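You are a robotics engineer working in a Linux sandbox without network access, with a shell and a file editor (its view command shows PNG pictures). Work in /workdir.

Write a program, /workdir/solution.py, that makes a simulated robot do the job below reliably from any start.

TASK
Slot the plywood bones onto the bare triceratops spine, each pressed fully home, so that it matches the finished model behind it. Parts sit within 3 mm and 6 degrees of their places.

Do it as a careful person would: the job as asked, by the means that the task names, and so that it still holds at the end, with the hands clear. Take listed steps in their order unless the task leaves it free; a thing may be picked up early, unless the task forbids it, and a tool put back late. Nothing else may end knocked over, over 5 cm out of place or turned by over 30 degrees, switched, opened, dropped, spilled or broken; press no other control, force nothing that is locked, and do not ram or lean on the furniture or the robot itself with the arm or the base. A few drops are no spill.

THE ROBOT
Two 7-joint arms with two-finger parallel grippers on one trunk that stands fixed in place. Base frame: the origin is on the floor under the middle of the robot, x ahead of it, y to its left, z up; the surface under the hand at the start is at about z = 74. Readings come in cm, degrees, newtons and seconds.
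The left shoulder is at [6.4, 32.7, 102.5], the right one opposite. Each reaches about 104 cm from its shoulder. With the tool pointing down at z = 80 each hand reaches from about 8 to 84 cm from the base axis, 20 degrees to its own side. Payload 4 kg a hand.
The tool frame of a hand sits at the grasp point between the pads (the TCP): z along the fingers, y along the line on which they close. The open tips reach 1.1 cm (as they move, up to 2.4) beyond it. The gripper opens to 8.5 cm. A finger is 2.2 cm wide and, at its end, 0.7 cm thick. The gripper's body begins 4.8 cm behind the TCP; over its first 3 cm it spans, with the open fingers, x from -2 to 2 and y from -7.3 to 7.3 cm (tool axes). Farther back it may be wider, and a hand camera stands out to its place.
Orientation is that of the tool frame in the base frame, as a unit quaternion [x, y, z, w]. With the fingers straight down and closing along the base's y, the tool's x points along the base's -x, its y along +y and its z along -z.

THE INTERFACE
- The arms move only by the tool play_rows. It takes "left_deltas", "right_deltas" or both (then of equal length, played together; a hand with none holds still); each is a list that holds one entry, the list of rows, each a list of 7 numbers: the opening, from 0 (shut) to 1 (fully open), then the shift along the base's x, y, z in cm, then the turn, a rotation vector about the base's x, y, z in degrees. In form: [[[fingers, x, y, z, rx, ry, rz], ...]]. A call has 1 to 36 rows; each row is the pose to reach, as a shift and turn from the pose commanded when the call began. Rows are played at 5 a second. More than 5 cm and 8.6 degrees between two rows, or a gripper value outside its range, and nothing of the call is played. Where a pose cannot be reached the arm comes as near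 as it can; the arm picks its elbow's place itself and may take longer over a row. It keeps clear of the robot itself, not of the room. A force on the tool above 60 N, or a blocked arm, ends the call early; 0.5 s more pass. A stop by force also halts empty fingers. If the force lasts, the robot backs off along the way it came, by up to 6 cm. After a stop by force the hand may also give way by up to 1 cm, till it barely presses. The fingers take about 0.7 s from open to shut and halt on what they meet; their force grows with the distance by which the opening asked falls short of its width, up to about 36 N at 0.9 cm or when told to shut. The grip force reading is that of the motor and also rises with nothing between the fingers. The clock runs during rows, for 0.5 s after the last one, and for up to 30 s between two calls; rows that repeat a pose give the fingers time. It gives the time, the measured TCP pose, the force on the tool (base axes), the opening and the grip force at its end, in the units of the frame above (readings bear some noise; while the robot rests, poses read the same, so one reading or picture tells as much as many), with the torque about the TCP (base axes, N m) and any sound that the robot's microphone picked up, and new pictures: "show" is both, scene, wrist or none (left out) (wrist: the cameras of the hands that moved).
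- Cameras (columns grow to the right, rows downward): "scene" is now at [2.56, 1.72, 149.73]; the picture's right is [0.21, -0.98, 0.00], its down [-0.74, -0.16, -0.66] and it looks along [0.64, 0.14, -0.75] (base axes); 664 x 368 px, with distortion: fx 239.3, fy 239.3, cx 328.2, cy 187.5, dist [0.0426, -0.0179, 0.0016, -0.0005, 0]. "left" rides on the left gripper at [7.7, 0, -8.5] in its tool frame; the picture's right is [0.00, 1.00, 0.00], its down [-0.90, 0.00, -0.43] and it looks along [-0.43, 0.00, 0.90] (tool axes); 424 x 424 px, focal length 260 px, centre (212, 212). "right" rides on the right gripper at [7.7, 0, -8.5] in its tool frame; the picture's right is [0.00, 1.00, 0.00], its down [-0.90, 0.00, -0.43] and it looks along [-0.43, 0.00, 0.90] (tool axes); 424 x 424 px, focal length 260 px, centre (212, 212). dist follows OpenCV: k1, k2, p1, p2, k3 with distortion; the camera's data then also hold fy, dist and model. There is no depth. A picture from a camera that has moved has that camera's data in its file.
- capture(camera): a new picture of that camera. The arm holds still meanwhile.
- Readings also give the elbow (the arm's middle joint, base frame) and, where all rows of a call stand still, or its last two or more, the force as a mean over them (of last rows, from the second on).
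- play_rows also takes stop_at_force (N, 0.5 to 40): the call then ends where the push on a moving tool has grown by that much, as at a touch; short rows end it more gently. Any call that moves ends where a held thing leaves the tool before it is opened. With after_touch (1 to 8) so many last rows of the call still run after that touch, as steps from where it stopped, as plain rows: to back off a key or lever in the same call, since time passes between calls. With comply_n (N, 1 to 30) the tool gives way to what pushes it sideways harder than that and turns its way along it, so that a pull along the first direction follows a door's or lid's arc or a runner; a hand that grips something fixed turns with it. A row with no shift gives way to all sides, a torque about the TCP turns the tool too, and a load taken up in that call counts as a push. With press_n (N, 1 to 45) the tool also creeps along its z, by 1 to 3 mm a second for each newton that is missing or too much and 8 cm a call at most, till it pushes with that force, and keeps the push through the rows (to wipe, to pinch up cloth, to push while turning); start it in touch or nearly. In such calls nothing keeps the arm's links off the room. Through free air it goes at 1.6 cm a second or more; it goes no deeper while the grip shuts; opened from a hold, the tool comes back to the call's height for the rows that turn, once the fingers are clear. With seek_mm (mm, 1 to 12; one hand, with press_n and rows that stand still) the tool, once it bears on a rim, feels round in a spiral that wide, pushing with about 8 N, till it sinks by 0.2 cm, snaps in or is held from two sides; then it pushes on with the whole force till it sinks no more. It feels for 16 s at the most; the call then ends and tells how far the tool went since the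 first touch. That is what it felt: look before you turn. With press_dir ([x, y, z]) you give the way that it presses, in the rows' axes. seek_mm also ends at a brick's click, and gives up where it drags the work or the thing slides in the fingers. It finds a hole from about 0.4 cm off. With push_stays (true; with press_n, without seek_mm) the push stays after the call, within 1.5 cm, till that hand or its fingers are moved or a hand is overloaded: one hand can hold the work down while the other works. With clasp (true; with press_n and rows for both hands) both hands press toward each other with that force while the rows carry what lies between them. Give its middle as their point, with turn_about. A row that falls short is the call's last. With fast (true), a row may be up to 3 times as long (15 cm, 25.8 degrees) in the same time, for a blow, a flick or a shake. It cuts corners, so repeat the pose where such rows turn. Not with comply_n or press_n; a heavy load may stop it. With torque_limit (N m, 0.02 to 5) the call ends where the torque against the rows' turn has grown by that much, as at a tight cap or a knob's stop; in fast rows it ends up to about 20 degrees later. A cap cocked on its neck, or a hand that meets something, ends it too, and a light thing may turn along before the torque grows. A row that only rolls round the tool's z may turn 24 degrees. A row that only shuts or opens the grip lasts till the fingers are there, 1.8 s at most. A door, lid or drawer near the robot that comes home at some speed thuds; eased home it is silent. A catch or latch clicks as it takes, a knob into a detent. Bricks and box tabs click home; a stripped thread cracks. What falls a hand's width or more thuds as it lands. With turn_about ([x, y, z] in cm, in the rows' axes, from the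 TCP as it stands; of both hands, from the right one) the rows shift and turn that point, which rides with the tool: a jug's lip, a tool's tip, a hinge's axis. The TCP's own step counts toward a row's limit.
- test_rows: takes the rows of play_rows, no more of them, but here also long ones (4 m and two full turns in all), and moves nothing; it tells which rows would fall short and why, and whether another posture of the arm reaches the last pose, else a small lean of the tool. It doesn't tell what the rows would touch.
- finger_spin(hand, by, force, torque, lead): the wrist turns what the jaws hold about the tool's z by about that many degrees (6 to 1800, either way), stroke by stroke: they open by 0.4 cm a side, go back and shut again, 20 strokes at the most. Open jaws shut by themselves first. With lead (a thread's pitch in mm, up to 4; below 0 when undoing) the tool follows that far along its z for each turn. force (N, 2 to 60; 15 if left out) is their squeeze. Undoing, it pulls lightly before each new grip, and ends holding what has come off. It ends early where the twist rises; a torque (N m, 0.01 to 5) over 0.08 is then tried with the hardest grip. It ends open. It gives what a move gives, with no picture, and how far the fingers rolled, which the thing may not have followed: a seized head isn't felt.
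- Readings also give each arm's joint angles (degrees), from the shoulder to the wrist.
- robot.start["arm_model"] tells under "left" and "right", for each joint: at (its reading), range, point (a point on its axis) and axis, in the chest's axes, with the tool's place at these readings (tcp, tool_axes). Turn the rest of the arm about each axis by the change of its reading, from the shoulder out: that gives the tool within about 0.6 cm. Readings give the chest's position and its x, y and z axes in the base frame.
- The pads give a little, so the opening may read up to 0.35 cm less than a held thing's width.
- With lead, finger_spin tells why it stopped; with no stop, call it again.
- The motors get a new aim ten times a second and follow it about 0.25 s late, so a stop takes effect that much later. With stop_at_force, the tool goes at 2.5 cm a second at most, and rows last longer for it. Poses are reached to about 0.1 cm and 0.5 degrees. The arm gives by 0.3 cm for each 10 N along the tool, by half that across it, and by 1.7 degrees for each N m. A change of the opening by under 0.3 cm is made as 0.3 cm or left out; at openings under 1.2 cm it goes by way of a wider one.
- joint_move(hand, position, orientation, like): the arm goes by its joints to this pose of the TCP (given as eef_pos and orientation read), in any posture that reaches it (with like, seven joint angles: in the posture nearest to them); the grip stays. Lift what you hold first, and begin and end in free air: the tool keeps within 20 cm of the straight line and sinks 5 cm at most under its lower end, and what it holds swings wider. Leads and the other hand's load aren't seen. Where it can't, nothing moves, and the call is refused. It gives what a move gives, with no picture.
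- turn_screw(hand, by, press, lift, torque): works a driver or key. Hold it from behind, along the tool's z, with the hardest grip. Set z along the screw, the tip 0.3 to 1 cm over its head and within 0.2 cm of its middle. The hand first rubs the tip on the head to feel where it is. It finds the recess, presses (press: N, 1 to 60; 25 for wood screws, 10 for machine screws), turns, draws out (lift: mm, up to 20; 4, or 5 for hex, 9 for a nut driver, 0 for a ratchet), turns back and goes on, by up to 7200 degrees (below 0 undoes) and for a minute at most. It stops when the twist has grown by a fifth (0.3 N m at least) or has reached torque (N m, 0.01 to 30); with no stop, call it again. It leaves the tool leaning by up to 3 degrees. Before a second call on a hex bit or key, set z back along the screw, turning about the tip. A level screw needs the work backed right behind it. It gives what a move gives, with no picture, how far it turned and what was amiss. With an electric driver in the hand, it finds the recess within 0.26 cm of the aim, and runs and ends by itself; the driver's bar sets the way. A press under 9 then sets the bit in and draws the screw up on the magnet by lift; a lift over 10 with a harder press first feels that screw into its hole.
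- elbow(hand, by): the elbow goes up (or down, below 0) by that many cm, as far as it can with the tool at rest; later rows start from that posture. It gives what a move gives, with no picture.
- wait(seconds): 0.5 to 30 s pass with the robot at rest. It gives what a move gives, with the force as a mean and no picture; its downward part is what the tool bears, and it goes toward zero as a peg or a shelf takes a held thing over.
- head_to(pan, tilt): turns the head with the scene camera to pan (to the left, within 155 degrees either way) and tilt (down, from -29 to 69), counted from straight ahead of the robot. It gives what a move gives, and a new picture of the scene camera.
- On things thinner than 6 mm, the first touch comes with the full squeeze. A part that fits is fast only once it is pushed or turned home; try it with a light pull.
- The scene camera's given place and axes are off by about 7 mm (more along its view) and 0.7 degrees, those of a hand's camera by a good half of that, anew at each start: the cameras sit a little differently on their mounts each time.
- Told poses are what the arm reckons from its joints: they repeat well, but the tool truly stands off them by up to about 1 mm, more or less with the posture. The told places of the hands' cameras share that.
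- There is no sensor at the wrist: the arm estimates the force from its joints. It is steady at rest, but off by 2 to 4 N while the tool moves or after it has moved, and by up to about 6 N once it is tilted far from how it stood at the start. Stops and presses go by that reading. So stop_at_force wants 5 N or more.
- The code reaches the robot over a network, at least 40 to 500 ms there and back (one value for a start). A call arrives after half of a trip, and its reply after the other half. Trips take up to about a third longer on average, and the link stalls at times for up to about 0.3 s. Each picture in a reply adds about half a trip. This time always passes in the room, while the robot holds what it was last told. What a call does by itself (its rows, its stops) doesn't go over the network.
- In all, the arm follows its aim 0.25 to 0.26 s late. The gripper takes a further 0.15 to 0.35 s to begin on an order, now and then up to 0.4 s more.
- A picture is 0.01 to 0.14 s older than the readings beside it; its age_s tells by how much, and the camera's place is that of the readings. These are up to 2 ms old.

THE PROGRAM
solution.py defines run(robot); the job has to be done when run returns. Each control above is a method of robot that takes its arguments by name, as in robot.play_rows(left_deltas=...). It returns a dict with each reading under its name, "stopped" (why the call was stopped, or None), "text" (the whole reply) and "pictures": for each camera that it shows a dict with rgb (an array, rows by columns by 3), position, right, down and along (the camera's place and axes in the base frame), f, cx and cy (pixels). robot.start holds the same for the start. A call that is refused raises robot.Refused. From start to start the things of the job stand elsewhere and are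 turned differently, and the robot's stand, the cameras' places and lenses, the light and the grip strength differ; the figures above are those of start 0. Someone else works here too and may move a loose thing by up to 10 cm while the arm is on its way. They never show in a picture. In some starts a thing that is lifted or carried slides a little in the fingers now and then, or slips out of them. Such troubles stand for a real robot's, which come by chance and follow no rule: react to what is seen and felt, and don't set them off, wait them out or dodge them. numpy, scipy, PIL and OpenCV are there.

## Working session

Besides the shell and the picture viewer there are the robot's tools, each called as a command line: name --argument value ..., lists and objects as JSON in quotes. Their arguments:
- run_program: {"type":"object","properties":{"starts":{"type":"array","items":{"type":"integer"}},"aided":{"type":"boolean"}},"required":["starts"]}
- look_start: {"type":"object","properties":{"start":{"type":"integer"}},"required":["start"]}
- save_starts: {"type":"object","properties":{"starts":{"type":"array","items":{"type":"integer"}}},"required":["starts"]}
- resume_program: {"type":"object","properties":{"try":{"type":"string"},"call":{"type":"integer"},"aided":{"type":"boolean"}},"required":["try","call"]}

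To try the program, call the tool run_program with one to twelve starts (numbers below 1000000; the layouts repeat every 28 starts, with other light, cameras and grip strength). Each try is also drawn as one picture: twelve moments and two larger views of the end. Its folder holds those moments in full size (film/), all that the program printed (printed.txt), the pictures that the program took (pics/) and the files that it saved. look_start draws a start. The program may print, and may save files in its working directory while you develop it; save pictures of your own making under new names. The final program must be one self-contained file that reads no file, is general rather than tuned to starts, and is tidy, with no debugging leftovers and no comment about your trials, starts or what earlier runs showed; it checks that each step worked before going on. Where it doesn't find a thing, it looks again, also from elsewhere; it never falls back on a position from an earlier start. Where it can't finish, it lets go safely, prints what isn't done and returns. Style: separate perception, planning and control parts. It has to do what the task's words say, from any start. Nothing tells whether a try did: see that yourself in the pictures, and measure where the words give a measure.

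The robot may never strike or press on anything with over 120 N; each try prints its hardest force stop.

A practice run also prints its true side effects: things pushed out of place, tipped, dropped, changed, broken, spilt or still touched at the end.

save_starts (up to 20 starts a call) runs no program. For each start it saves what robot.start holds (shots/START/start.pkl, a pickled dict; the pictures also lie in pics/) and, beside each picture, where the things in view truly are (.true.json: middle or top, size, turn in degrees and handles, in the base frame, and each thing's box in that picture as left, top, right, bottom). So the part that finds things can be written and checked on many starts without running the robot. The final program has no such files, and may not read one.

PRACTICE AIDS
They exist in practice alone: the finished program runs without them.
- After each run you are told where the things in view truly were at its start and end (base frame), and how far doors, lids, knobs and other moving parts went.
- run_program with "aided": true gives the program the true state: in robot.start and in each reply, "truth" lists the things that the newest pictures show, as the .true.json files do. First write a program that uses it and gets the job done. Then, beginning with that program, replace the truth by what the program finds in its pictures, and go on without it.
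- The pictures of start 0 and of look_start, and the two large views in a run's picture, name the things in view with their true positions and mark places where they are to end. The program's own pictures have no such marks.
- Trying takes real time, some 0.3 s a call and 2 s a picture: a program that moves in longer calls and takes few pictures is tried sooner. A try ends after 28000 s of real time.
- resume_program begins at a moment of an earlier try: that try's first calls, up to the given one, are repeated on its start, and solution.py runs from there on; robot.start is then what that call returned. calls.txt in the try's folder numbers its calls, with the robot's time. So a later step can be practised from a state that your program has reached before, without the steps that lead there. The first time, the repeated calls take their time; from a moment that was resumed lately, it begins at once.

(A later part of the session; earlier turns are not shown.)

```bash
cd /workdir; cat src/60_job.py | sed -n 1,360p
```

```text
# ======================================================================================
# The job
# ======================================================================================

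CUBE = np.array(list(itertools.product((-1, 1), repeat=3)))
ATTEMPTS = 9
LIKELY, PLAUSIBLE = 0.45, 0.25
# How far along and across the spine a piece is aimed beside its slot, from one attempt to the next.
NUDGES = 0.11 * np.array([(0, 0), (1, 1), (-1, -1), (1, -1), (-1, 1), (2, 0), (-2, 0), (0, 2), (0, -2)])


class Step:
    """A seat, the piece that is to fill it, and the tool poses that have been tried on that while it lay loose."""

    def __init__(self, kind, seat):
        self.kind, self.seat = kind, seat
        self.piece, self.failed = None, []
        self.snapped = self.done = False


class Job:
    def __init__(self, robot):
        self.rig, self.world = Rig(robot), World()
        self.arms = [Arm(self.rig, hand) for hand in HANDS]
        self.steps, self.last_round = [], False

    def partner(self, arm):
        return self.arms[1 - self.arms.index(arm)]

    def nearest_first(self, point):
        return sorted(self.arms, key=lambda arm: np.linalg.norm(point - arm.model.shoulder))

    # ---- getting about

    def travel(self, arm, goal):
        """Takes a hand over everything to a pose, or to the ceiling over it.

        The other hand, if empty, first makes way where it would be met or hemmed in.
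        """
        other = self.partner(arm)
        legs = route(self.world, arm, arm.aim, goal)
        if not other.width:
            retreat = route(self.world, other, other.aim, other.model.park)
            if min(arm_gap(arm.model, legs, other.model.spheres(other.aim)),
                   arm_gap(other.model, retreat, arm.model.spheres(raised(self.world, arm, goal)))) < ARM_CLEARANCE:
                other.follow(retreat)
        if not arm.follow(legs, 3.0 if arm.width else 4.5):
            raise Trouble(f"the {arm.hand} arm did not get to its goal")
        arm.raise_elbow()

    def park(self, arm):
        self.travel(arm, arm.model.park)
        if arm.twisted:
            arm.unwind()

    def straighten(self, arm):
        """Parks an arm in the posture that the plans count on, whatever its posture is now."""
        rise = arm.model.park[2, 3] - arm.aim[2, 3]
        if rise > 1:
            arm.follow(arm.line(shifted(arm.aim, UP * rise)))
        if not arm.unwind():
            self.travel(arm, arm.model.park)
            arm.unwind()

    def untwist(self):
        for arm in self.arms:
            if arm.twisted:
                self.straighten(arm)

    def withdraw(self, arm):
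        """Rises straight, and then on to the ceiling."""
        clear = shifted(arm.aim, UP * LOW_HOVER)
        arm.follow(arm.line(clear) + route(self.world, arm, clear, clear), 2.0)

    def get_clear(self, arm):
        """Feels a hand's way up to the ceiling, backing off from what it meets."""
        for attempt in range(4):
            if arm.feel(route(self.world, arm, arm.aim, arm.aim)):
                return
            arm.feel(arm.line(arm.aim @ pose((0, 0, -3))), 2 * TOUCH)

    # ---- looking

    def look(self, arm):
        view, other = View(arm.picture(), arm.mount), self.partner(arm)
        own = arm.shape
        view.hide(transform(arm.link.pose, own.corners[:own.seen_by_own_camera]), 4 if arm.calibrated else 14)
        view.hide(transform(other.link.pose, other.shape.corners), 3)
        centres, radii = other.model.spheres(other.link.pose)
        view.hide(centres[:13, None] + 0.8 * radii[:13, None, None] * CUBE, 0)
        return view

    def look_at(self, arm, target, preference, distances):
        """A view of a point from a viewpoint of that kind, or None."""
        arm.gap = FULL_GAP
        tool = vantage(self.world, arm, target, distances, preference)
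        if tool is None:
            return None
        self.travel(arm, tool)
        return self.look(arm)

    def overview(self):
        """Finds the boards that are not known, with the head camera."""
        for pan, tilt, least in ((0, 50, 0.1), (15, 42, 0.1), (-15, 42, 0.1), (0, 46, -0.2)):
            picture = self.rig.call("head_to", pan=pan, tilt=tilt)["pictures"]["scene"]
            survey(self.world, View(picture, Link()), least)
            if all(board.found for board in self.world.boards):
                return
        raise Trouble("not found: " + ", ".join(board.name for board in self.world.boards if not board.found))

    def visit(self, arm, board, preference, distances=(30, 35, 40)):
        """Looks at a board and measures it. Returns the view, or None."""
        target = board.link.pose[:3, 3] + UP * (3 if board in self.world.holders else 7)
        view = self.look_at(arm, target, preference, distances)
        return view if view and locate(self.world, board, view, ARM_PLAY if arm.calibrated else MOUNT_PLAY) else None

    def find(self, arm, board):
        """Looks for a board from several sides, and then over the whole table."""
        board.not_at, may_be_upset = [], board in self.world.holders and board.measured
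        for attempt in range(5):
            if attempt:
                for each in self.arms:
                    self.park(each)
                board.found = False
                board.not_at.append(board.link.pose)
                self.overview()
            for upset, roll in [(False, -60), (False, 60)] + [(True, 60), (True, -60)] * may_be_upset:
                board.upset = upset
                if self.visit(arm, board, from_above(arm.model, roll), (34, 40)):
                    return
        raise Trouble(f"the {board.name} is not to be seen")

    def prepare(self, arm):
        """Measures how a hand's camera sits on its mount."""
        spine = self.world.spine
        for attempt in range(3):
            holder = min(self.world.holders, key=lambda board: np.linalg.norm(board.link.pose[:3, 3] - arm.model.shoulder))
            sightings = []
            for board, roll in ((holder, -70), (holder, 70), (spine, 20), (spine, None)):
                preference = facing(spine.link.pose[:3, 1], 40) if roll is None else from_above(arm.model, roll)
                view = self.visit(arm, board, preference)
                if view:
                    sightings.append((view, board, board.link.pose))
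                elif roll is not None:
                    self.find(arm, board)
            if len(sightings) >= 3 and calibrate(self.world, arm.mount, sightings):
                arm.calibrated = True
                return
        raise Trouble(f"the {arm.hand} camera's pictures do not agree")

    def read_model(self):
        """The order of the ribs on the finished model, from tail to head."""
        model, totals = self.world.model, {}
        for arm, elevation in itertools.product(self.arms[::-1], (24, 36)):
            view = self.visit(arm, model, facing(model.link.pose[:3, 1], elevation), (30, 36, 42, 50))
            if view:
                for ribs, evidence in rib_evidence(self.world, view).items():
                    totals[ribs] = totals.get(ribs, 0) + evidence
                best, second = sorted(totals, key=totals.get)[:-3:-1]
                self.world.dress_model(best)
                if totals[best] - totals[second] > 12:
                    return best
        if not totals:
            model.found = False
            model.not_at.append(model.link.pose)
            raise Trouble("the finished model is not to be seen")
        return best

    # ---- taking a piece from its holder

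    def sight(self, arm, board, tool):
        """Looks at a board from over a pose of the tool. Tells whether it still stands where it was."""
        was, arm.gap = board.link.pose, FULL_GAP
        self.travel(arm, shifted(tool, UP * 12))
        if not locate(self.world, board, self.look(arm), ARM_PLAY):
            self.find(arm, board)
        distance, angle = separation(was, board.link.pose)
        return distance < 1 and angle < 4

    def pinch(self, arm, tool):
        """Comes down from above and shuts the fingers there. Tells whether they hold plywood."""
        arm.open(PICK_GAP)
        if arm.feel(descent(self.world, arm, tool)) and arm.grasp():
            return True
        arm.open(PICK_GAP)
        self.withdraw(arm)
        return False

    def slide(self, board, goal, arm, handle):
        """Slides a board along the table, by something that stands on it."""
        move = inverse(board.origin) @ goal
        if self.sight(arm, board, board.link.pose @ handle) and self.pinch(arm, board.link.pose @ handle):
            origin = board.slid_from = board.origin
            arm.feel(arm.line(shifted(origin @ move @ handle, UP * 0.1)), 25)
            arm.relax()
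            arm.open(PICK_GAP)
            board.link.pose = arm.tool @ inverse(handle)
            self.withdraw(arm)
            self.sight(arm, board, arm.aim @ pose((0, 0, 9)))
            board.slid_from = origin

    def make_room(self):
        """Slides boards a little nearer where the steps ahead are out of easy reach."""
        for attempt in range(3):
            slide = plan_slide(self.world, self.arms, [(step.kind, step.seat) for step in self.steps if not step.piece])
            if slide is None:
                return
            self.slide(*slide)

    def put_back(self, board):
        """Slides a board back to where it stood, if it has been pushed too far from its place."""
        was, origin = board.stood
        for attempt in range(4):
            self.find(self.nearest_first(board.link.pose[:3, 3])[0], board)
            board.slid_from = origin
            if np.all(np.array(separation(origin, board.link.pose)) < (MOST_SLIDE + 0.4, 24)):
                board.stood = None
                return
            handle = attempt < 3 and plan_handle(self.world, self.arms, board, was)
            if not handle:
                return
            for piece in self.world.on(self.world.table):
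                piece.pass_to(self.world.nowhere)
            self.slide(board, was, *handle)

    def tidy(self):
        """With both hands empty, checks the boards near which a loose piece has been handled."""
        for board in self.world.boards:
            if board.stood and not any(arm.width for arm in self.arms):
                self.put_back(board)

    def take(self, step):
        """Lifts a piece for a step just clear of its holder."""
        self.untwist()
        for attempt in range(4):
            plan = plan_step(self.world, self.arms, step.kind, step.seat)
            if plan is None or plan.cost > 2 * AWKWARD:
                self.make_room()
                plan = plan_step(self.world, self.arms, step.kind, step.seat)
            if plan is None:
                step.piece = stock(self.world, step.kind)[0]
                return step.piece.pass_to(self.world.table)
            arm, piece = plan.arm, plan.piece
            if self.sight(arm, piece.carrier, piece.pose @ plan.grasp):
                break
        else:
            raise Trouble("its holder does not stay in one place")
        step.piece = piece
        if not self.pinch(arm, piece.pose @ plan.grasp):
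            piece.pass_to(self.world.nowhere)
            raise Trouble("the fingers did not find it in its holder")
        piece.put(arm, inverse(plan.grasp))
        piece.seat = plan.seat
        arm.follow(arm.line(shifted(arm.aim, UP * (HOLDER_DEPTH + 0.4))), 0.8)

    # ---- getting back a piece that is loose

    def observe(self, piece, target, preference, distances):
        """A list with a clue to a lost piece, if either hand can get such a view of the target."""
        for arm in self.nearest_first(target):
            self.park(self.partner(arm))
            view = self.look_at(arm, target, preference, distances)
            if view:
                for board in [*self.world.holders, self.world.spine]:
                    if np.linalg.norm((board.link.pose[:3, 3] - target)[:2]) < 22 and view.shows(board.link.pose[:3, 3]):
                        locate(self.world, board, view, ARM_PLAY)
                view.slack.pose = np.eye(4)
                return [Clue(self.world, view, piece)]
        return []

    def examine(self, step, clues, place, lost_at):
        """Adds views of a place from more and more sides. Tells whether they show the lost piece."""
        piece, heading = step.piece, bearing(place)
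        usual = [self.world.spine.link.pose @ step.seat, piece.first_place.pose]
        for sides in ((-55, 55), (0, 140), (-140, None)):
            for side in sides:
                preference = (facing(unit(piece.pose[:3, 1] * (1, 1, 0)), 40) if side is None
                              else along(turn(UP * (heading + side)) @ turn((0, 55, 0))[:, 0]))
                clues += self.observe(piece, place, preference, (27, 31, 36))
            rating = locate_stray(self.world, piece, clues, lost_at, usual)
            if rating > LIKELY and sum(clue.view.shows(piece.middle) for clue in clues) > 2:
                return True
            if rating > PLAUSIBLE:
                place = piece.middle
            elif sides[0] == 0:
                break
        return rating > FAIR

    def search(self, step):
        """Looks for a lost piece under where it was last, and then all over the table."""
        piece, was = step.piece, step.piece.pose
        lost_at, clues, examined = np.r_[piece.middle[:2], TABLE_HEIGHT + 3], [], []
        spots = lattice((38, -45, TABLE_HEIGHT), (90, 45, TABLE_HEIGHT), 30).reshape(-1, 3)
        boards = [board.link.pose[:3, 3] + 2 * UP for board in [*self.world.holders, self.world.spine]]
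        for spot in [lost_at] + sorted(spots, key=lambda spot: np.linalg.norm(spot - lost_at)):
            clues += self.observe(piece, spot, along(-UP), (42, 36))
            places = itertools.chain(likely_places(self.world, clues, lost_at) if clues else [], [lost_at], boards)
            fresh = (place for place in places if all(np.linalg.norm((place - old)[:2]) > 7 for old in examined))
            place = next(fresh, None)
            if place is not None:
                examined.append(place)
                if self.examine(step, clues, place, lost_at):
                    return piece.pass_to(self.world.table)
        piece.link.pose = was
        raise Stuck("it is lost")

    def mind_boards(self, piece):
        """Notes how the boards stand that may be pushed while a loose piece is got at."""
        for board in [*self.world.holders, self.world.spine]:
            if not board.stood and board.fixed[0].distances(cloud([piece])).min() < 6:
                board.stood = board.link.pose, board.origin

    def make_way(self, step):
        """Takes away a piece that pens in a loose one on their holder. Tells whether there was one to be got at."""
        for piece in neighbours(self.world, step.piece):
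            other = next(each for each in self.steps if each.kind == piece.kind and not each.piece)
            if plan_pickup(self.world, self.arms, piece, other.seat, []):
                other.piece = piece
                piece.pass_to(self.world.table)
                self.carry_out(other)
                step.piece.pass_to(self.world.nowhere)
                step.failed.clear()
                return True
        return False

    def poise(self, plan):
        """Brings the shut fingers to just over a piece. Tells whether they got there."""
        arm, over = plan.arm, shifted(plan.tool, UP)
        self.travel(arm, shifted(over, plan.entry))
        arm.open(0)
        return arm.feel(descent(self.world, arm, shifted(over, plan.entry))) and arm.feel(arm.line(over))

    def draw_out(self, step):
        """Slides a loose piece into the open under a fingertip."""
        piece = step.piece
        plan = plan_drag(self.world, self.arms, piece, step.failed)
        if plan is None:
            raise Stuck("it lies where the fingers cannot get at it")
        arm = plan.arm
        step.failed.append(inverse(piece.pose) @ plan.tool)
        self.park(self.partner(arm))
        piece.pass_to(self.world.nowhere)
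        if self.poise(plan):
            arm.feel(arm.line(shifted(plan.tool, -0.4 * UP)), 0.75 * TOUCH)
            pressed = shifted(arm.tool, -0.45 * UP)
            arm.feel(arm.line(pressed, shifted(pressed, plan.leave)), 2.5 * TOUCH)
            piece.link.pose = shifted(piece.link.pose, (arm.tool - pressed)[:3, 3] * (1, 1, 0))
            arm.feel(arm.line(shifted(arm.tool, UP), shifted(arm.tool, UP + plan.entry)), 2 * TOUCH)

    def pick_up(self, step):
        """Takes hold of a loose piece, and lifts it clear unless it stands in its slot."""
        piece, step.snapped = step.piece, False
        plan = plan_pickup(self.world, self.arms, piece, step.seat, step.failed)
        if (plan is None or len(step.failed) > 1) and self.make_way(step):
            raise Trouble("it was penned in on its holder")
        self.mind_boards(piece)
        if plan is None:
            if not any(seating_grasps(self.world, arm, piece, step.seat) for arm in self.arms):
                raise Stuck("no hand can get at its seat")
            self.draw_out(step)
```

```bash
cd /workdir; cat src/60_job.py | sed -n 360,660p
```

```text
            self.draw_out(step)
            raise Trouble("it lay where it could not be gripped")
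        arm, outside, slot = plan.arm, shifted(plan.tool, plan.entry), in_slot(self.world, piece, step.seat)
        step.failed.append(plan.grasp.tool)
        self.park(self.partner(arm))
        self.travel(arm, outside)
        arm.open(plan.grasp.gap)
        if arm.feel(descent(self.world, arm, outside)) and arm.feel(arm.line(plan.tool)) and arm.grasp(plan.grasp.width):
            piece.put(arm, inverse(plan.grasp.tool))
            piece.seat, freed = slot, shifted(plan.tool, plan.leave)
            if self.can_seat(piece) or arm.feel(arm.line(freed) + route(self.world, arm, freed, freed), 1.5 * TOUCH):
                step.failed.pop()
                return
            arm.feel(arm.line(*[freed] * bool(arm.aim[2, 3] > freed[2, 3]), plan.tool), 2 * TOUCH)
        piece.pass_to(self.world.nowhere)
        arm.open(plan.grasp.gap)
        if arm.aim[2, 3] < outside[2, 3]:
            arm.feel(arm.line(outside), 2 * TOUCH)
        raise Trouble("it could not be picked up")

    def set_down(self, piece):
        """Lays a held piece on the table."""
        arm = piece.carrier
        tool = free_place(self.world, arm, piece)
        self.travel(arm, tool)
        arm.feel(descent(self.world, arm, tool))
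        arm.open(arm.width + 4)
        piece.pass_to(self.world.nowhere)
        self.get_clear(arm)

    # ---- changing the grasp

    def can_seat(self, piece):
        return (piece.seat is not None
                and seat_cost(self.world, piece.carrier, piece, held_grasp(piece), piece.seat) < np.inf)

    def hand_over(self, piece, grasp, frame):
        """Brings a held piece to a pose, where the other hand takes it with that grasp."""
        giver, taker = piece.carrier, self.partner(piece.carrier)
        self.park(taker)
        self.travel(giver, frame @ inverse(piece.link.pose))
        taker.open(grasp.gap)
        views = [self.look(giver)]
        for tool in stand_offs(taker, piece, grasp):
            self.travel(taker, tool)
            views.append(self.look(taker))
        if not gauge_held(self.world, piece, views, held_grasp(piece).width == PLY):
            self.park(taker)
            self.set_down(piece)
            raise Trouble("it is not to be seen how it lies in the hand")
        held, tool = held_grasp(piece), piece.pose @ grasp.tool
        if not hands_fit(held, grasp, 0.25) or taker.model.strain(tool) == np.inf:
            return
        leaver = taker
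        if (taker.follow(taker.line(tool @ pose((0, 0, -5.5))), 2.0) and taker.feel(taker.line(tool))
                and taker.grasp(grasp.width)):
            leaver, piece.seat = giver, None
            piece.put(taker, inverse(grasp.tool))
        leaver.open((held if leaver is giver else grasp).gap)
        leaver.follow(leaver.line(leaver.aim @ pose((0, 0, -6)), leaver.aim @ pose((0, 0, -STAND_OFF))), 1.5)
        self.park(leaver)
        if leaver is taker:
            raise Trouble("the other hand could not take it over")

    def regrasp(self, step):
        """Passes a piece from hand to hand until it is held in a way that suits its seat."""
        piece = step.piece
        relay = Relay(self.world, self.arms, piece, step.seat)
        for attempt in range(5):
            cost, grasp, frame = relay.plan(piece.carrier, held_grasp(piece))
            if grasp is None:
                break
            self.hand_over(piece, grasp, frame)
        cost, piece.seat = best_seat(self.world, piece.carrier, piece, held_grasp(piece), step.seat)
        if cost == np.inf:
            self.set_down(piece)
            raise Trouble("it cannot be seated the way it is held")

    # ---- putting it on the spine

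    def carrier_of(self, kind):
        """The mounted bone that a leg of that kind hangs on, or None."""
        return next((step.piece for step in self.steps if step.done and step.kind == CARRIERS[kind][0]), None)

    def home(self, piece):
        """The tool's pose when the piece that it holds is home."""
        seat = piece.seat
        if piece.kind in CARRIERS:
            bone = self.carrier_of(piece.kind)
            seat = bone.link.pose @ inverse(bone.seat) @ seat
        return self.world.spine.link.pose @ seat @ inverse(piece.link.pose)

    def watch(self, arm, piece):
        """Brings the other hand to where it sees the held piece over its place."""
        other, home = self.partner(arm), self.home(piece)
        seated = home @ piece.link.pose
        target = transform(seated, slot_end(piece.kind)) + UP * 2.5
        obstacles = [arm.model.spheres(tool) for tool in (arm.aim, home)]
        other.gap = FULL_GAP
        for attempt in range(2):
            for preference, distances in ((facing(seated[:3, 1], 28), (26, 31, 36)), (anywhere, (30, 38, 46))):
                tool = vantage(self.world, other, target, distances, preference, obstacles)
                if tool is not None:
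                    return self.travel(other, tool)
            self.park(other)
        raise Trouble("there is no view of its place")

    def measure(self, arm, piece):
        """Measures the held piece and the spine. A piece whose pose in the hand is not to be seen is laid down."""
        other = self.partner(arm)
        views = self.look(arm), self.look(other)
        if piece.kind == "frill" and in_slot(self.world, piece, piece.seat) is None:
            gauge_spin(self.world, piece, *views)
        rating = gauge(self.world, piece, *views)
        if rating < SURE and any(locate(self.world, self.world.spine, view, ARM_PLAY) for view in views[::-1]):
            rating = gauge(self.world, piece, *views)
            if not rating and not gauge_held(self.world, piece, views, True):
                self.park(other)
                self.set_down(piece)
        elif not rating:
            self.park(arm)
            self.find(other, self.world.spine)
        if not rating:
            raise Trouble("it and its place are not both to be seen")

    def hover(self, arm, piece):
        """Lowers a held piece to just over its slot."""
        aside = np.zeros(3)
        if piece.kind in CARRIERS:
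            aside = -0.6 * np.sign(SLOT_ENDS[piece.kind][0]) * self.world.spine.link.pose[:3, 0]
        for attempt in range(4):
            was = self.home(piece)
            self.travel(arm, shifted(was, aside))
            self.watch(arm, piece)
            self.measure(arm, piece)
            if not self.can_seat(piece):
                raise Trouble("the grasp does not suit its seat")
            if np.all(np.array(separation(was, self.home(piece))) < (2, 20)):
                break
        if not arm.feel(descent(self.world, arm, shifted(self.home(piece), aside + UP * LOW_HOVER))):
            raise Trouble("it met something on its way down")

    def press(self, step, arm, home):
        """Presses a piece down and notes whether it snaps. Tells whether it went into its slot."""
        self.rig.snapped = False
        try:
            return arm.press(home)
        finally:
            step.snapped = step.snapped or self.rig.snapped

    def insert(self, step):
        """Feeds a piece from over its slot into it and presses it home. One that will not go in is laid down."""
        piece, arm = step.piece, step.piece.carrier
        for attempt, nudge in enumerate(NUDGES):
            for look in range(3):
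                was = self.home(piece)
                self.measure(arm, piece)
                change = separation(was, self.home(piece))[0]
                if change < 0.35:
                    break
                if change > 2:
                    raise Trouble("it is no longer over its slot")
                arm.feel(arm.line(shifted(self.home(piece), UP * LOW_HOVER)))
            home = shifted(self.home(piece), self.world.spine.link.pose[:3, :2] @ nudge)
            if self.press(step, arm, home) or step.snapped:
                return
            height = arm.tool[2, 3] - home[2, 3]
            arm.follow(arm.line(shifted(arm.tool, UP * (LOW_HOVER - height))), 0.8)
            if attempt > 1 and height > JOINT_OVERLAP + 0.2:
                break
        self.set_down(piece)
        raise Trouble("it does not go into its slot")

    def sits_home(self, arm, piece, tolerance):
        """Takes a hand away from a piece. Tells whether the other hand's camera shows that in its seat."""
        other = self.partner(arm)
        self.withdraw(arm)
        seen = gauge_seated(self.world, piece, self.look(other))
        if not seen:
            self.park(arm)
            view = self.look_at(other, piece.middle, facing(piece.pose[:3, 1], 38), (26, 31, 36))
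            seen = view and gauge_seated(self.world, piece, view)
        return seen and np.all(np.array(separation(piece.link.pose, piece.seat)) < tolerance)

    def release(self, step):
        """Lets go of a piece in its slot, presses on its top unless it has snapped, and checks that it is home."""
        piece, arm = step.piece, step.piece.carrier
        arm.open(RELEASE_GAP)
        piece.put(self.world.spine, piece.seat)
        if not step.snapped and self.sits_home(arm, piece, (0.6, 7)):
            plan = plan_push(self.world, arm, piece)
            if plan and self.poise(plan):
                self.press(step, arm, plan.tool)
        if not step.snapped:
            raise Trouble("it has not snapped home")
        if not self.sits_home(arm, piece, (0.2, 4)):
            raise Trouble("it is not seen to be home")

    # ---- the whole

    def advance(self, step):
        """Carries a step on from wherever its piece is. One that is only in another's way is laid on the table."""
        self.tidy()
        if step.piece is None:
            self.take(step)
        piece = step.piece
        if piece.carrier in (self.world.nowhere, self.world.spine):
            piece.pass_to(self.world.nowhere)
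            self.search(step)
        if piece.carrier is self.world.table:
            piece.seat = in_slot(self.world, piece, step.seat)
            if step.snapped and piece.seat is not None:
                step.done = True
                return piece.put(self.world.spine, piece.seat)
            self.pick_up(step)
        if not self.is_due(step):
            return self.set_down(piece)
        if not self.can_seat(piece):
            self.regrasp(step)
        if in_slot(self.world, piece, step.seat) is None:
            self.hover(piece.carrier, piece)
        else:
            self.watch(piece.carrier, piece)
        self.insert(step)
        self.release(step)
        step.done = True

    def recover(self):
        """After trouble: notes what the hands no longer hold, and gets them clear of things."""
        for arm in self.arms:
            arm.aim = arm.link.pose = arm.tool
            if not (arm.holding and self.world.on(arm)):
                for piece in self.world.on(arm):
                    piece.pass_to(self.world.nowhere)
                if arm.gap <= arm.width:
                    arm.open(max(arm.width, PLY) + PICK_GAP - PLY)
        for arm in self.arms:
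            self.get_clear(arm)
        self.untwist()

    def persist(self, name, action, attempts):
        """Tries an action again and again. Tells whether it worked."""
        for attempt in range(attempts):
            try:
                if attempt:
                    self.recover()
                action()
                return True
            except Exception as trouble:
                print(f"{name}: {trouble}")
                if isinstance(trouble, Stuck):
                    break
        return False

    def get_ready(self):
        for arm in self.arms:
            self.straighten(arm)
        self.overview()
        for arm in self.arms:
            if not arm.calibrated:
                self.prepare(arm)
        self.steps = [Step(kind, seat) for kind, seat in seats(self.read_model())]
        self.make_room()

    def empty_hands(self):
        self.recover()
        for arm in self.arms:
            for piece in self.world.on(arm):
                self.set_down(piece)
        for arm in self.arms:
            self.straighten(arm)

    def carry_out(self, step):
        if not self.persist(step.kind, functools.partial(self.advance, step), ATTEMPTS):
            self.persist("letting go", self.empty_hands, 3)

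    def is_due(self, step):
        """A leg waits for the bone that it hangs on, and the frill for the forelegs, whose way it bars."""
        if step.done or step.kind in CARRIERS and not self.carrier_of(step.kind):
            return False
        return step.kind != "frill" or self.last_round or all(leg.done for leg in self.steps if leg.kind == "foreleg")

    def run(self):
        if not self.persist("getting ready", self.get_ready, 4):
            print("Not done: no piece has been put on the spine.")
        for last_round, step in itertools.product((False, False, True), self.steps):
            self.last_round = last_round
            if self.is_due(step):
                self.carry_out(step)
        self.persist("tidying", self.tidy, 2)
        self.persist("parking", lambda: [self.park(arm) for arm in self.arms], 3)
        for step in self.steps:
            if not step.done:
                print(f"Not done: a {step.kind} is not on the spine.")
        for board in self.world.boards:
            if board.stood:
                print(f"Not done: the {board.name} may be out of its place.")


def run(robot):
    Job(robot).run()
```

```bash
cd /workdir; sed -n 280,379p src/45_regrasping.py; sed -n 120,222p src/20_kit.py
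```

```text
        entry = clutter.entry(arm, grasp.gap, tool, [(clutter.own, 0.3)])
        ways = exits[:5] + [(cost, shift) for cost, shift in exits[5:] if unit(shift) @ tool[:3, 2] < -0.75][:5]
        leave = entry is not None and next((way for way in ways if clutter.passable(arm, grasp.width, tool, way[1])), None)
        if leave:
            tried, cost = tried + 1, own + grasp.weakness + leave[0]
            cost += relay.plan(arm, grasp, limit - cost, twice=tried < 4 or not best)[0]
            if cost < limit - 1e-6:
                best = Approach(arm, grasp, tool, entry, leave[1], cost)
    return best


def touches(clutter, arms, options):
    """Those of the options (cost, tool) in which the shut fingers fit, as (cost, arm, tool)."""
    for cost, tool in options:
        strains = {arm: work_strain(arm.model, tool, 2) for arm in arms}
        if min(strains.values()) < np.inf and clutter.clear(0, tool, np.zeros((1, 3))):
            yield from ((cost + strain, arm, tool) for arm, strain in strains.items() if strain < np.inf)


def plan_touch(clutter, rated, shift):
    """The cheapest of the touches to which the hand can come, and from which it can go by a shift; or None."""
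    for cost, arm, tool in sorted(rated, key=by_first)[:150]:
        if clutter.clear(0, tool, sweep(shift, 0)[::2]):
            entry = clutter.entry(arm, 0, shifted(tool, UP), [(clutter.own, 0.3)])
            if entry is not None and clutter.passable(arm, 0, shifted(tool, UP + shift), entry):
                return Approach(arm, None, tool, entry, shift, cost)
    return None


def plan_push(world, arm, piece):
    """A way to press on a piece that stands in its slot, straight over the slot, or None."""
    clutter, border, x = Clutter(world, piece), piece.plate.border, SLOT_ENDS[piece.kind][0]
    top = transform(piece.pose, (x, 0, border[np.abs(border[:, 0] - x) < 0.3, 1].max()))
    options = [((lean / 20) ** 2, pose(top - tip_reach(0) * axes[:, 2], axes))
               for lean, axes in leaning_axes((10, 20, 30, 40), 30)]
    return plan_touch(clutter, touches(clutter, [arm], options), np.zeros(3))


def upper_spots(points):
    """A few places, well apart, on the upper side of a cloud."""
    spots = []
    for point, near in zip(points, cKDTree(points[:, :2]).query_ball_point(points[:, :2], 0.7)):
        spot = points[near][points[near, 2] > point[2] - 0.25].mean(0)
        if points[near, 2].max() < point[2] + 0.15 and all(np.linalg.norm(spot - old) > 1.6 for old in spots):
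            spots.append(spot)
    return spots


def plan_drag(world, arms, piece, failed):
    """A way to draw a loose piece into the open with a fingertip on it, or None. failed are tool poses to shun."""
    clutter, options = Clutter(world, piece), []
    things = cKDTree(np.vstack([clutter.plywood, piece.middle + 50])[:, :2])
    corners = np.array([(x, y, tip_reach(0)) for x in (-PAD_HALF, PAD_HALF) for y in (-0.7, 0.7)])
    for spot, (lean, axes) in itertools.product(upper_spots(clutter.own), leaning_axes((12, 30, 50), 20)):
        tips = corners @ axes.T
        tool = pose(spot - np.average(tips, 0, np.exp(-5 * tips[:, 2])), axes)
        options.append(((lean / 50) ** 2 + 3 * repeats(piece, tool, failed), tool))
    rated = list(touches(clutter, arms, options))

    def hindrance(shift):
        goal = piece.middle + shift
        remoteness = min(abs(np.linalg.norm((goal - arm.model.shoulder)[:2]) - EASY_REACH) for arm in arms)
        room = things.query((clutter.own + shift)[:, :2])[0].clip(0, 4).mean()
        return (0.4 * clutter.friction(sweep(shift, 0)) - room + 0.1 * max(remoteness - 12, 0)
                + max(8 - world.inside_table(goal), 0))

    shifts = [length * turn(UP * side)[:, 0] for side in range(0, 360, 20) for length in (3, 5.5, 8)]
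    for shift in sorted(shifts, key=hindrance)[:20]:
        leading = [(cost + (piece.middle - transform(tool, UP * tip_reach(0))) @ unit(shift) / 2, arm, tool)
                   for cost, arm, tool in rated]
        plan = plan_touch(clutter, leading, shift)
        if plan:
            return plan
    return None


def neighbours(world, piece):
    """The pieces that stand close by a loose one which lies on their holder; the nearest first."""
    under = np.r_[piece.middle[:2], TABLE_HEIGHT + HOLDER_FLOOR]
    gaps = [(other.distances(cloud([piece])).min(), other) for holder in world.holders
            if holder.fixed[0].distances(under[None])[0] < 0.5 for other in world.on(holder)]
    return [other for gap, other in sorted(gaps, key=by_first) if gap < 3]


def in_slot(world, piece, seat):
    """The pose that fills a seat and just over which the piece stands, or None."""
    for end in equivalents(piece.kind, seat):
        off = deviation(*(frame @ pose(slot_end(piece.kind)) for frame in (world.spine.link.pose @ end, piece.pose)))
        if np.linalg.norm(off[:2]) < 0.3 and off[2] < 1 and np.linalg.norm(off[3:]) < 5:
            return end
    return None


def free_place(world, arm, piece):
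    """A tool pose at which a held piece touches the table, well away from everything else."""
    things = cKDTree(cloud([body for body in world.bodies() + world.loose() if body is not piece])[:, :2])
    spots = lattice((30, -50, TABLE_HEIGHT), (70, 50, TABLE_HEIGHT), 4).reshape(-1, 3)
    room = np.minimum(things.query(spots[:, :2])[0], world.inside_table(spots) - 3)
    tools = [pose(spot + UP * load_points(world, arm)[:, 2].max(), tool_axes(arm.model.heading(spot))) for spot in spots]
    return min(zip(room, tools), key=lambda entry: work_strain(arm.model, entry[1], 15) - min(entry[0], 15))[1]
    def pose(self):
        return composed(self.chain)

    @property
    def middle(self):
        return transform(self.pose, self.plate.middle)

    def distances(self, points):
        """How far points lie outside the box around the plate."""
        local = transform(inverse(self.pose), points)
        return np.maximum(self.plate.low - local, local - self.plate.high).max(-1)


class Piece(Body):
    """A bone or leg. Its last link is its pose in whatever carries it."""

    def __init__(self, kind, carrier, frame):
        super().__init__(SHAPES[kind], [])
        self.kind, self.link, self.carrier, self.seat = kind, Link(), None, None
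        self.first_place = Body(self.plate, [carrier.link, Link(frame)])
        self.put(carrier, frame)

    def put(self, carrier, frame):
        self.carrier, self.link.pose = carrier, np.array(frame)
        self.chain = [carrier.link, self.link]

    def pass_to(self, carrier):
        """Leaves the piece where it is, with another carrier and no plan for its seat."""
        self.put(carrier, inverse(carrier.link.pose) @ self.pose)
        self.seat = None


class Board:
    """A holder, a stand or the table, with what is fixed to it.

    It is found when its place is roughly known, and measured once a hand's camera has seen it. A holder is upset if
    its pieces are not seen to stand in their slots. stood holds its pose and origin from before a hand worked near it.
    """

    def __init__(self, name, height=TABLE_HEIGHT):
        self.name, self.height, self.link = name, height, Link()
        self.found = self.measured = self.upset = False
        self.slid_from, self.stood, self.not_at = None, None, []
        self.fixed = [Body(plate, [self.link, Link(pose(at))]) for plate, at in BOARDS.get(name, [])]

    @property
    def origin(self):
        """Where it belongs, even after the robot has slid it."""
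        return self.link.pose if self.slid_from is None else self.slid_from

    def level(self):
        now = self.link.pose
        self.link.pose = pose((now[0, 3], now[1, 3], self.height), yaw=bearing(now[:, 0]))


class World:
    """What the robot believes to be where. A lost piece is carried by nowhere, at its last known pose."""

    def __init__(self):
        self.table, self.nowhere, self.table_top = Board("table"), Board("nowhere"), None
        self.table.found = True
        self.holders = [Board(name) for name in STOCK]
        self.spine = Board("spine")
        self.model = Board("finished model", TABLE_HEIGHT + PLINTH_HEIGHT)
        self.boards = [*self.holders, self.spine, self.model]
        self.plinth = Body(block(29, 37, PLINTH_HEIGHT, "grey"),
                           [self.model.link, Link(pose((BASE_OFFSET, 0, -PLINTH_HEIGHT), yaw=115))])
        self.pieces = [Piece(kind, holder, pose((x, y, HOLDER_FLOOR)))
                       for holder in self.holders for kind, x, y in STOCK[holder.name]]
        self.dress_model(RIBS)

    def dress_model(self, ribs):
        self.model.fixed[len(STAND):] = [Piece(kind, self.model, seat) for kind, seat in seats(ribs)]

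    def inside_table(self, points):
        """How far points lie within the edges of the table."""
        sides = ConvexHull(self.table_top).equations
        return -(points[..., :2] @ sides[:, :2].T + sides[:, 2]).max(-1)

    def ground(self):
        """The solid blocks on the table."""
        return [self.plinth] + [board.fixed[0] for board in self.boards]

    def above_ground(self, points):
        """How far points lie outside the table and the blocks on it."""
        return np.min([points[..., 2] - TABLE_HEIGHT] + [body.distances(points) for body in self.ground()], 0)

    def on(self, carrier):
        return [piece for piece in self.pieces if piece.carrier is carrier]

    def group(self, board):
        return board.fixed + self.on(board)

    def loose(self):
        return self.on(self.table) + self.on(self.nowhere)

    def intact(self, board):
        """What can be counted on to be seen of a board."""
        return board.fixed if board.upset else self.group(board)

    def bodies(self):
        fixed = [body for board in self.boards if board.found for body in board.fixed]
        return [self.plinth] * self.model.found + fixed + [piece for piece in self.pieces if piece.carrier.found]
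```

```bash
cd /workdir; head -40 runs/055_start267/printed.txt; grep -n "set_down\|make_way\|carry_out\|put_back\|> slide" runs/055_start267/trace.txt | head -60; ls -lt runs | head -5
```

```text
shoulder bone: it was penned in on its holder
shoulder bone: 'NoneType' object has no attribute 'home'
shoulder bone: 'NoneType' object has no attribute 'home'
shoulder bone: 'NoneType' object has no attribute 'home'
shoulder bone: 'NoneType' object has no attribute 'home'
shoulder bone: 'NoneType' object has no attribute 'home'
shoulder bone: 'NoneType' object has no attribute 'home'
shoulder bone: 'NoneType' object has no attribute 'home'
shoulder bone: 'NoneType' object has no attribute 'home'
hind leg: 'NoneType' object has no attribute 'home'
hind leg: 'NoneType' object has no attribute 'home'
hind leg: 'NoneType' object has no attribute 'home'
hind leg: 'NoneType' object has no attribute 'home'
hind leg: 'NoneType' object has no attribute 'home'
hind leg: 'NoneType' object has no attribute 'home'
hind leg: 'NoneType' object has no attribute 'home'
hind leg: 'NoneType' object has no attribute 'home'
hind leg: 'NoneType' object has no attribute 'home'
hind leg: 'NoneType' object has no attribute 'home'
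hind leg: 'NoneType' object has no attribute 'home'
hind leg: 'NoneType' object has no attribute 'home'
hind leg: 'NoneType' object has no attribute 'home'
hind leg: 'NoneType' object has no attribute 'home'
hind leg: 'NoneType' object has no attribute 'home'
hind leg: 'NoneType' object has no attribute 'home'
hind leg: 'NoneType' object has no attribute 'home'
hind leg: 'NoneType' object has no attribute 'home'
middle rib: 'NoneType' object has no attribute 'home'
middle rib: 'NoneType' object has no attribute 'home'
middle rib: 'NoneType' object has no attribute 'home'
middle rib: 'NoneType' object has no attribute 'home'
middle rib: 'NoneType' object has no attribute 'home'
middle rib: 'NoneType' object has no attribute 'home'
middle rib: 'NoneType' object has no attribute 'home'
middle rib: 'NoneType' object has no attribute 'home'
middle rib: 'NoneType' object has no attribute 'home'
long rib: 'NoneType' object has no attribute 'home'
long rib: 'NoneType' object has no attribute 'home'
long rib: 'NoneType' object has no attribute 'home'
long rib: 'NoneType' object has no attribute 'home'
82:> carry_out  shoulder bone
118:      > make_way  shoulder bone
121:        > carry_out  frill
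137:            > set_down  frill
153:      > put_back  bone holder
730:    > set_down  shoulder bone
745:> carry_out  hind leg
748:      > put_back  bone holder
1360:    > set_down  hind leg
1375:> carry_out  hind leg
1982:    > set_down  hind leg
2002:> carry_out  middle rib
2608:    > set_down  middle rib
2623:> carry_out  long rib
3230:    > set_down  long rib
3245:> carry_out  short rib
3851:    > set_down  short rib
3870:> carry_out  shoulder bone
4496:    > set_down  shoulder bone
4511:> carry_out  hind leg
5147:    > set_down  hind leg
5162:> carry_out  hind leg
5838:    > set_down  hind leg
5858:> carry_out  middle rib
5861:      > put_back  bone holder
5870:      > put_back  spine
6506:    > set_down  middle rib
6521:> carry_out  long rib
7162:    > set_down  long rib
7177:> carry_out  short rib
7831:    > set_down  short rib
7850:> carry_out  shoulder bone
7853:      > put_back  bone holder
7862:      > put_back  spine
8495:    > set_down  shoulder bone
8521:> carry_out  hind leg
9158:    > set_down  hind leg
9173:> carry_out  hind leg
9819:    > set_down  hind leg
9839:> carry_out  middle rib
9915:      > make_way  middle rib
10490:    > set_down  middle rib
10505:> carry_out  long rib
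11172:    > set_down  long rib
11187:> carry_out  short rib
11324:        > set_down  short rib
11747:        > set_down  short rib
11934:> carry_out  frill
12591:    > set_down  frill
12605:  > put_back  bone holder
12614:  > put_back  spine
total 1084
drwxr-xr-x 4 agent agent 4096 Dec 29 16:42 055_start267
drwxr-xr-x 4 agent agent 4096 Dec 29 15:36 054_start267
drwxr-xr-x 4 agent agent 4096 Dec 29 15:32 053_start267
drwxr-xr-x 4 agent agent 4096 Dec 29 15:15 052_start267
```

```bash
cd /workdir; sed -n 82,200p runs/055_start267/trace.txt | cut -c1-190; for l in 730 1360 1982 2608 3230 3851; do sed -n "$l,$((l+4))p" runs/055_start267/trace.txt | cut -c1-140; done
```

```text
> carry_out  shoulder bone
  > advance  shoulder bone
    > tidy 
    > search  shoulder bone
      > observe  shoulder bone   
        > nearest_first  
        #24 t477 r 20r [ 39.31 -39.51 102.54] F [0.1 1.5 1. ] gap 8.51 [-16, 2, -3, 109, -2, 63, 36] 
        #25 t480 r 10r [ 35.3  -52.09 105.  ] F [-1.2  0.9  0.8] gap 8.51 [-25, 6, 9, 99, -1, 74, 1] 
        #26 t483 l 12r [ 59.53  17.73 108.12] F [0.7 0.9 0.9] gap 8.51 [24, 24, -5, 75, 23, 70, -63] 
        #27 capture {'camera': 'left'}
        > locate  bone holder  
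          fit [0.63 0.63] slack [ 0.  0. -0.  0. -0. -0.]
          bone holder [61.22 23.22 74.  ] -80.9 ERR [0.02 0.02] 0.1
      > examine  shoulder bone   
        > observe  shoulder bone   
          > nearest_first  
          #28 t489 l 15r [55.35 22.51 93.89] F [1.  0.1 2.5] gap 8.51 [21, 25, 11, 98, -2, 47, -130] 
          #29 capture {'camera': 'left'}
          > locate  bone holder  
            fit [0.67 0.67] slack [ 0.  0. -0.  0.  0.  0.]
            bone holder [61.25 23.18 73.99] -80.8 ERR [ 0.05 -0.02] 0.2
        > observe  shoulder bone   
          > nearest_first  
          #30 t495 l 20r [57.3  16.48 93.97] F [-1.   1.1  0. ] gap 8.51 [10, 37, -23, 78, 24, 68, -14] 
          #31 t500 l 16r [58.54 12.41 93.85] F [-0.3  1.6 -0.5] gap 8.51 [9, 50, -42, 62, 40, 87, 73] 
          #32 capture {'camera': 'left'}
          > locate  bone holder  
            fit [0.64 0.64] slack [-0. -0.  0.  0.  0.  0.]
            bone holder [61.23 23.16 74.  ] -80.7 ERR [ 0.03 -0.04] 0.3
        > locate_stray  shoulder bone   
          stray 0.70 [59.98 18.86 77.24] normal [0.54 0.09 0.84] ERR [ 0.08 -0.04  0.04] tilt 57/56
          = 0.6985600323997514 cpu 3.7
        = True cpu 6.2
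      = None cpu 7.3
    > pick_up  shoulder bone
      > plan_pickup   shoulder bone [4.2 0.  9. ] 
      > make_way  shoulder bone
        > plan_pickup   frill [7.6 0.  9.1] 
          left cost 2.8 face w0.6 wk0.3 at [-1.32  0.    7.05] fwd [ 0.34  0.   -0.94] dir [ 0.06 -0.34 -0.94] in [-0.14  0.84  2.35] out [-0.76 -0.28  1.26]
        > carry_out  frill
          > advance  frill
            > tidy 
            > pick_up  frill
              > plan_pickup   frill [7.6 0.  9.1] 
                left cost 2.8 face w0.6 wk0.3 at [-1.32  0.    7.05] fwd [ 0.34  0.   -0.94] dir [ 0.06 -0.34 -0.94] in [-0.14  0.84  2.35] out [-0.76 -0.28  1.26]
              > mind_boards  frill
              #33 t516 l 10r [57.2  20.24 93.76] F [ 1.2 -0.9 -0.1] gap 8.51 [-26, 42, -52, 86, 16, 57, 58] 
              #34 t518 l 2r [57.2  20.24 93.77] F [ 1.2 -0.9  0.2] gap 2.05 [-26, 42, -52, 86, 16, 57, 58] 
              #35 t523 l 18r [57.16 20.21 84.08] F [0.4 0.  2.3] gap 2.05 [-24, 49, -46, 93, 21, 43, 58] 
              #36 t526 l 6r [57.29 19.42 81.7 ] F [-0.2 -0.8  3.1] gap 2.05 [-22, 51, -44, 94, 22, 40, 57] 
              #37 t528 l 2r [57.3  19.42 81.71] F [ 0.1 -0.2  3.1] gap 0.6 [-22, 51, -44, 94, 22, 40, 57] 
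              #38 t536 l 27r [56.55 19.11 98.56] F [ 1.8  0.1 -1.5] gap 0.6 [-26, 38, -54, 83, 14, 63, 57] 
              holds frill left tilt 20 tool in piece [-1.32  0.    7.05] pad 2.2
            > is_due  frill
              = False cpu 0.0
            > set_down  frill
              #39 t540 l 16r [41.93 42.09 99.04] F [-0.2  0.8 -0.4] gap 0.6 [-35, 14, -25, 103, 7, 65, -7] 
              #40 t549 l 28r [41.95 42.08 81.54] F [-0.4  0.5  0.8] gap 0.6 [-28, 31, -19, 118, 18, 34, -17] 
              #41 t550 l 2r [41.94 42.07 81.54] F [ 0.1  1.2 -0.2] gap 4.6 [-28, 31, -19, 118, 18, 34, -17] 
              > get_clear  left
                #42 t557 l 19r [41.98 42.08 93.92] F [ 0.8 -0.2 -1.7] gap 4.6 [-35, 18, -26, 109, 10, 56, -10] 
        = True cpu 5.6
      TROUBLE it was penned in on its holder
    TROUBLE it was penned in on its holder
  PRINT shoulder bone: it was penned in on its holder
  > recover 
    > get_clear  left
    > get_clear  right
    > untwist 
  > advance  shoulder bone
    > tidy 
      > put_back  bone holder
        > nearest_first  
        > find  left bone holder
          > visit  left bone holder  
            #43 t560 l 10r [64.63 29.22 99.26] F [ 0.4  0.2 -0.3] gap 8.49 [-2, 42, -14, 56, 9, 83, -69] 
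            #44 capture {'camera': 'left'}
            > locate  bone holder  
              fit [0.71 0.71] slack [ 0. -0.  0.  0.  0.  0.]
              bone holder [60.76 23.06 74.01] -81.7 ERR [ 0.06 -0.04] 0.3
    > search  shoulder bone
      > observe  shoulder bone   
        > nearest_first  
        #45 t563 r 3r [ 35.3  -52.08 105.  ] F [-2.3  0.3  0.4] gap 8.51 [-25, 6, 9, 99, -1, 74, 1] 
        #46 t565 l 6r [ 58.65  16.78 108.12] F [ 0.3 -0.6 -0.4] gap 8.49 [27, 32, -6, 61, 27, 88, -94] 
        #47 capture {'camera': 'left'}
        > locate  bone holder  
          fit [0.7 0.7] slack [ 0.  0. -0.  0.  0.  0.]
          bone holder [60.73 23.02 74.  ] -81.7 ERR [ 0.03 -0.08] 0.3
      > examine  shoulder bone   
        > observe  shoulder bone   
          > nearest_first  
          #48 t569 l 11r [54.5  22.53 93.86] F [-1.   1.6 -0.5] gap 8.49 [13, 24, -1, 99, 4, 46, -137] 
          #49 capture {'camera': 'left'}
          > locate  bone holder  
            fit [0.74 0.74] slack [ 0.    0.   -0.   -0.    0.01  0.  ]
            bone holder [60.77 23.04 73.99] -81.8 ERR [ 0.07 -0.06] 0.2
        > observe  shoulder bone   
          > nearest_first  
          #50 t576 l 20r [56.42 16.46 93.86] F [0.9 1.5 0. ] gap 8.49 [4, 38, -33, 80, 30, 69, -19] 
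          #51 t580 l 16r [57.77 12.45 93.83] F [-0.1  2.  -0.3] gap 8.49 [6, 52, -51, 63, 46, 90, 69] 
          #52 capture {'camera': 'left'}
          > locate  bone holder  
            fit [0.73 0.73] slack [-0. -0.  0.  0. -0. -0.]
            bone holder [60.74 22.96 74.  ] -81.7 ERR [ 0.04 -0.14] 0.3
        > locate_stray  shoulder bone   
          stray 0.73 [59.4  18.76 77.23] normal [0.54 0.08 0.84] ERR [ 0.1  -0.14  0.03] tilt 57/57
          = 0.7285601920802036 cpu 3.5
        = True cpu 5.8
      = None cpu 6.8
    > pick_up  shoulder bone
      > plan_pickup   shoulder bone [4.2 0.  9. ] 
        right cost 1.5 face w0.6 wk0.0 at [-0.15  0.    6.25] fwd [ 0.09  0.   -1.  ] dir [ 0.84  0.04 -0.54] in [-2.1  -0.09  1.36] out [0. 0. 0.]
      > mind_boards  shoulder bone
      #53 t592 l 21r [ 35.76  51.18 104.65] F [1.  0.3 0.6] gap 8.49 [-53, 8, -24, 99, 3, 74, -1] 
      #54 t593 l 3r [ 35.23  52.13 104.94] F [ 0.5 -1.2 -1.1] gap 8.49 [-54, 7, -23, 99, 3, 74, -3] 
      #55 t598 r 22r [54.21 18.4  96.42] F [-0.2  2.1 -0.2] gap 8.51 [56, 47, -17, 81, 84, 61, -23] 
      #56 t600 r 2r [54.21 18.39 96.46] F [ 0.   2.2 -0.1] gap 2.0 [56, 47, -17, 81, 84, 61, -23] 
      #57 t608 r 26r [54.22 18.41 80.61] F [0.2 2.3 1.7] gap 2.0 [59, 62, -13, 83, 96, 58, -43] 
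    > set_down  shoulder bone
      #97 t678 r 17r [ 41.89 -50.02  98.34] F [-0.3  1.   0.4] gap 0.6 [-43, 17, -23, 99, 8, 65, -7] 
      #98 t687 r 28r [ 41.88 -49.98  80.84] F [-0.3  0.6  0.2] gap 0.6 [-38, 34, -17, 114, 17, 35, -16] 
      #99 t689 r 2r [ 41.88 -49.98  80.85] F [-0.4  0.6  0.3] gap 4.6 [-38, 34, -17, 114, 17, 35, -16] 
      > get_clear  right
    > set_down  hind leg
      #152 t789 r 15r [ 41.87 -26.   100.06] F [0.5 3.4 0.5] gap 0.6 [2, 11, -10, 103, 2, 66, -2] 
      #153 t797 r 28r [ 41.91 -26.03  82.59] F [0.2 0.8 1.9] gap 0.6 [5, 28, -8, 119, 6, 33, -6] 
      #154 t799 r 2r [ 41.91 -26.02  82.59] F [-0.1  1.   1.9] gap 4.6 [5, 28, -8, 119, 6, 33, -6] 
      > get_clear  right
    > set_down  hind leg
      #206 t953 l 21r [ 37.09  39.5  104.07] F [ 1.  -0.7 -2. ] gap 8.49 [-26, -2, -8, 110, -7, 66, 37] 
      #207 t956 l 9r [ 35.35  52.19 104.95] F [-0.8 -0.8  1.9] gap 8.49 [-32, 6, 1, 99, 0, 74, 1] 
      #208 t959 r 10r [ 41.89  17.97 100.09] F [-0.7 -1.5  0.6] gap 0.6 [50, 48, -16, 42, 12, 90, -5] 
      #209 t967 r 28r [41.91 17.98 82.59] F [-1.7  1.7  2.4] gap 0.6 [48, 55, -16, 61, 14, 65, -8] 
    > set_down  middle rib
      #260 t1059 l 11r [41.83 -9.9  99.23] F [ 1.6  0.9 -0.3] gap 0.6 [41, 38, -18, 65, 12, 79, -8] 
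      #261 t1068 l 28r [41.84 -9.92 81.7 ] F [ 0.6  0.4 -0.4] gap 0.6 [42, 48, -16, 80, 15, 54, -11] 
      #262 t1069 l 2r [41.84 -9.93 81.72] F [ 0.8  0.2 -0.5] gap 4.6 [42, 48, -16, 80, 15, 54, -11] 
      > get_clear  left
    > set_down  long rib
      #314 t1169 l 20r [ 57.98  46.03 101.31] F [ 2.5 -0.7 -0.6] gap 0.6 [-15, 32, -1, 68, 1, 79, 0] 
      #315 t1177 l 28r [57.94 46.08 83.83] F [0.5 0.4 1.2] gap 0.6 [-15, 42, -1, 85, 1, 53, -1] 
      #316 t1179 l 2r [57.95 46.08 83.85] F [0.4 0.5 1.2] gap 4.6 [-15, 42, -1, 85, 1, 53, -1] 
      > get_clear  left
    > set_down  short rib
      #367 t1294 l 18r [41.88 30.09 98.15] F [ 1.  -0.6 -0.9] gap 0.6 [5, 11, 0, 106, 0, 62, 0] 
      #368 t1302 l 28r [41.91 30.09 80.68] F [0.5 0.6 1.7] gap 0.6 [4, 30, 0, 121, 0, 29, 0] 
      #369 t1304 l 2r [41.92 30.09 80.69] F [0.6 0.5 1.5] gap 4.6 [4, 30, 0, 121, 0, 29, 0] 
      > get_clear  left
```

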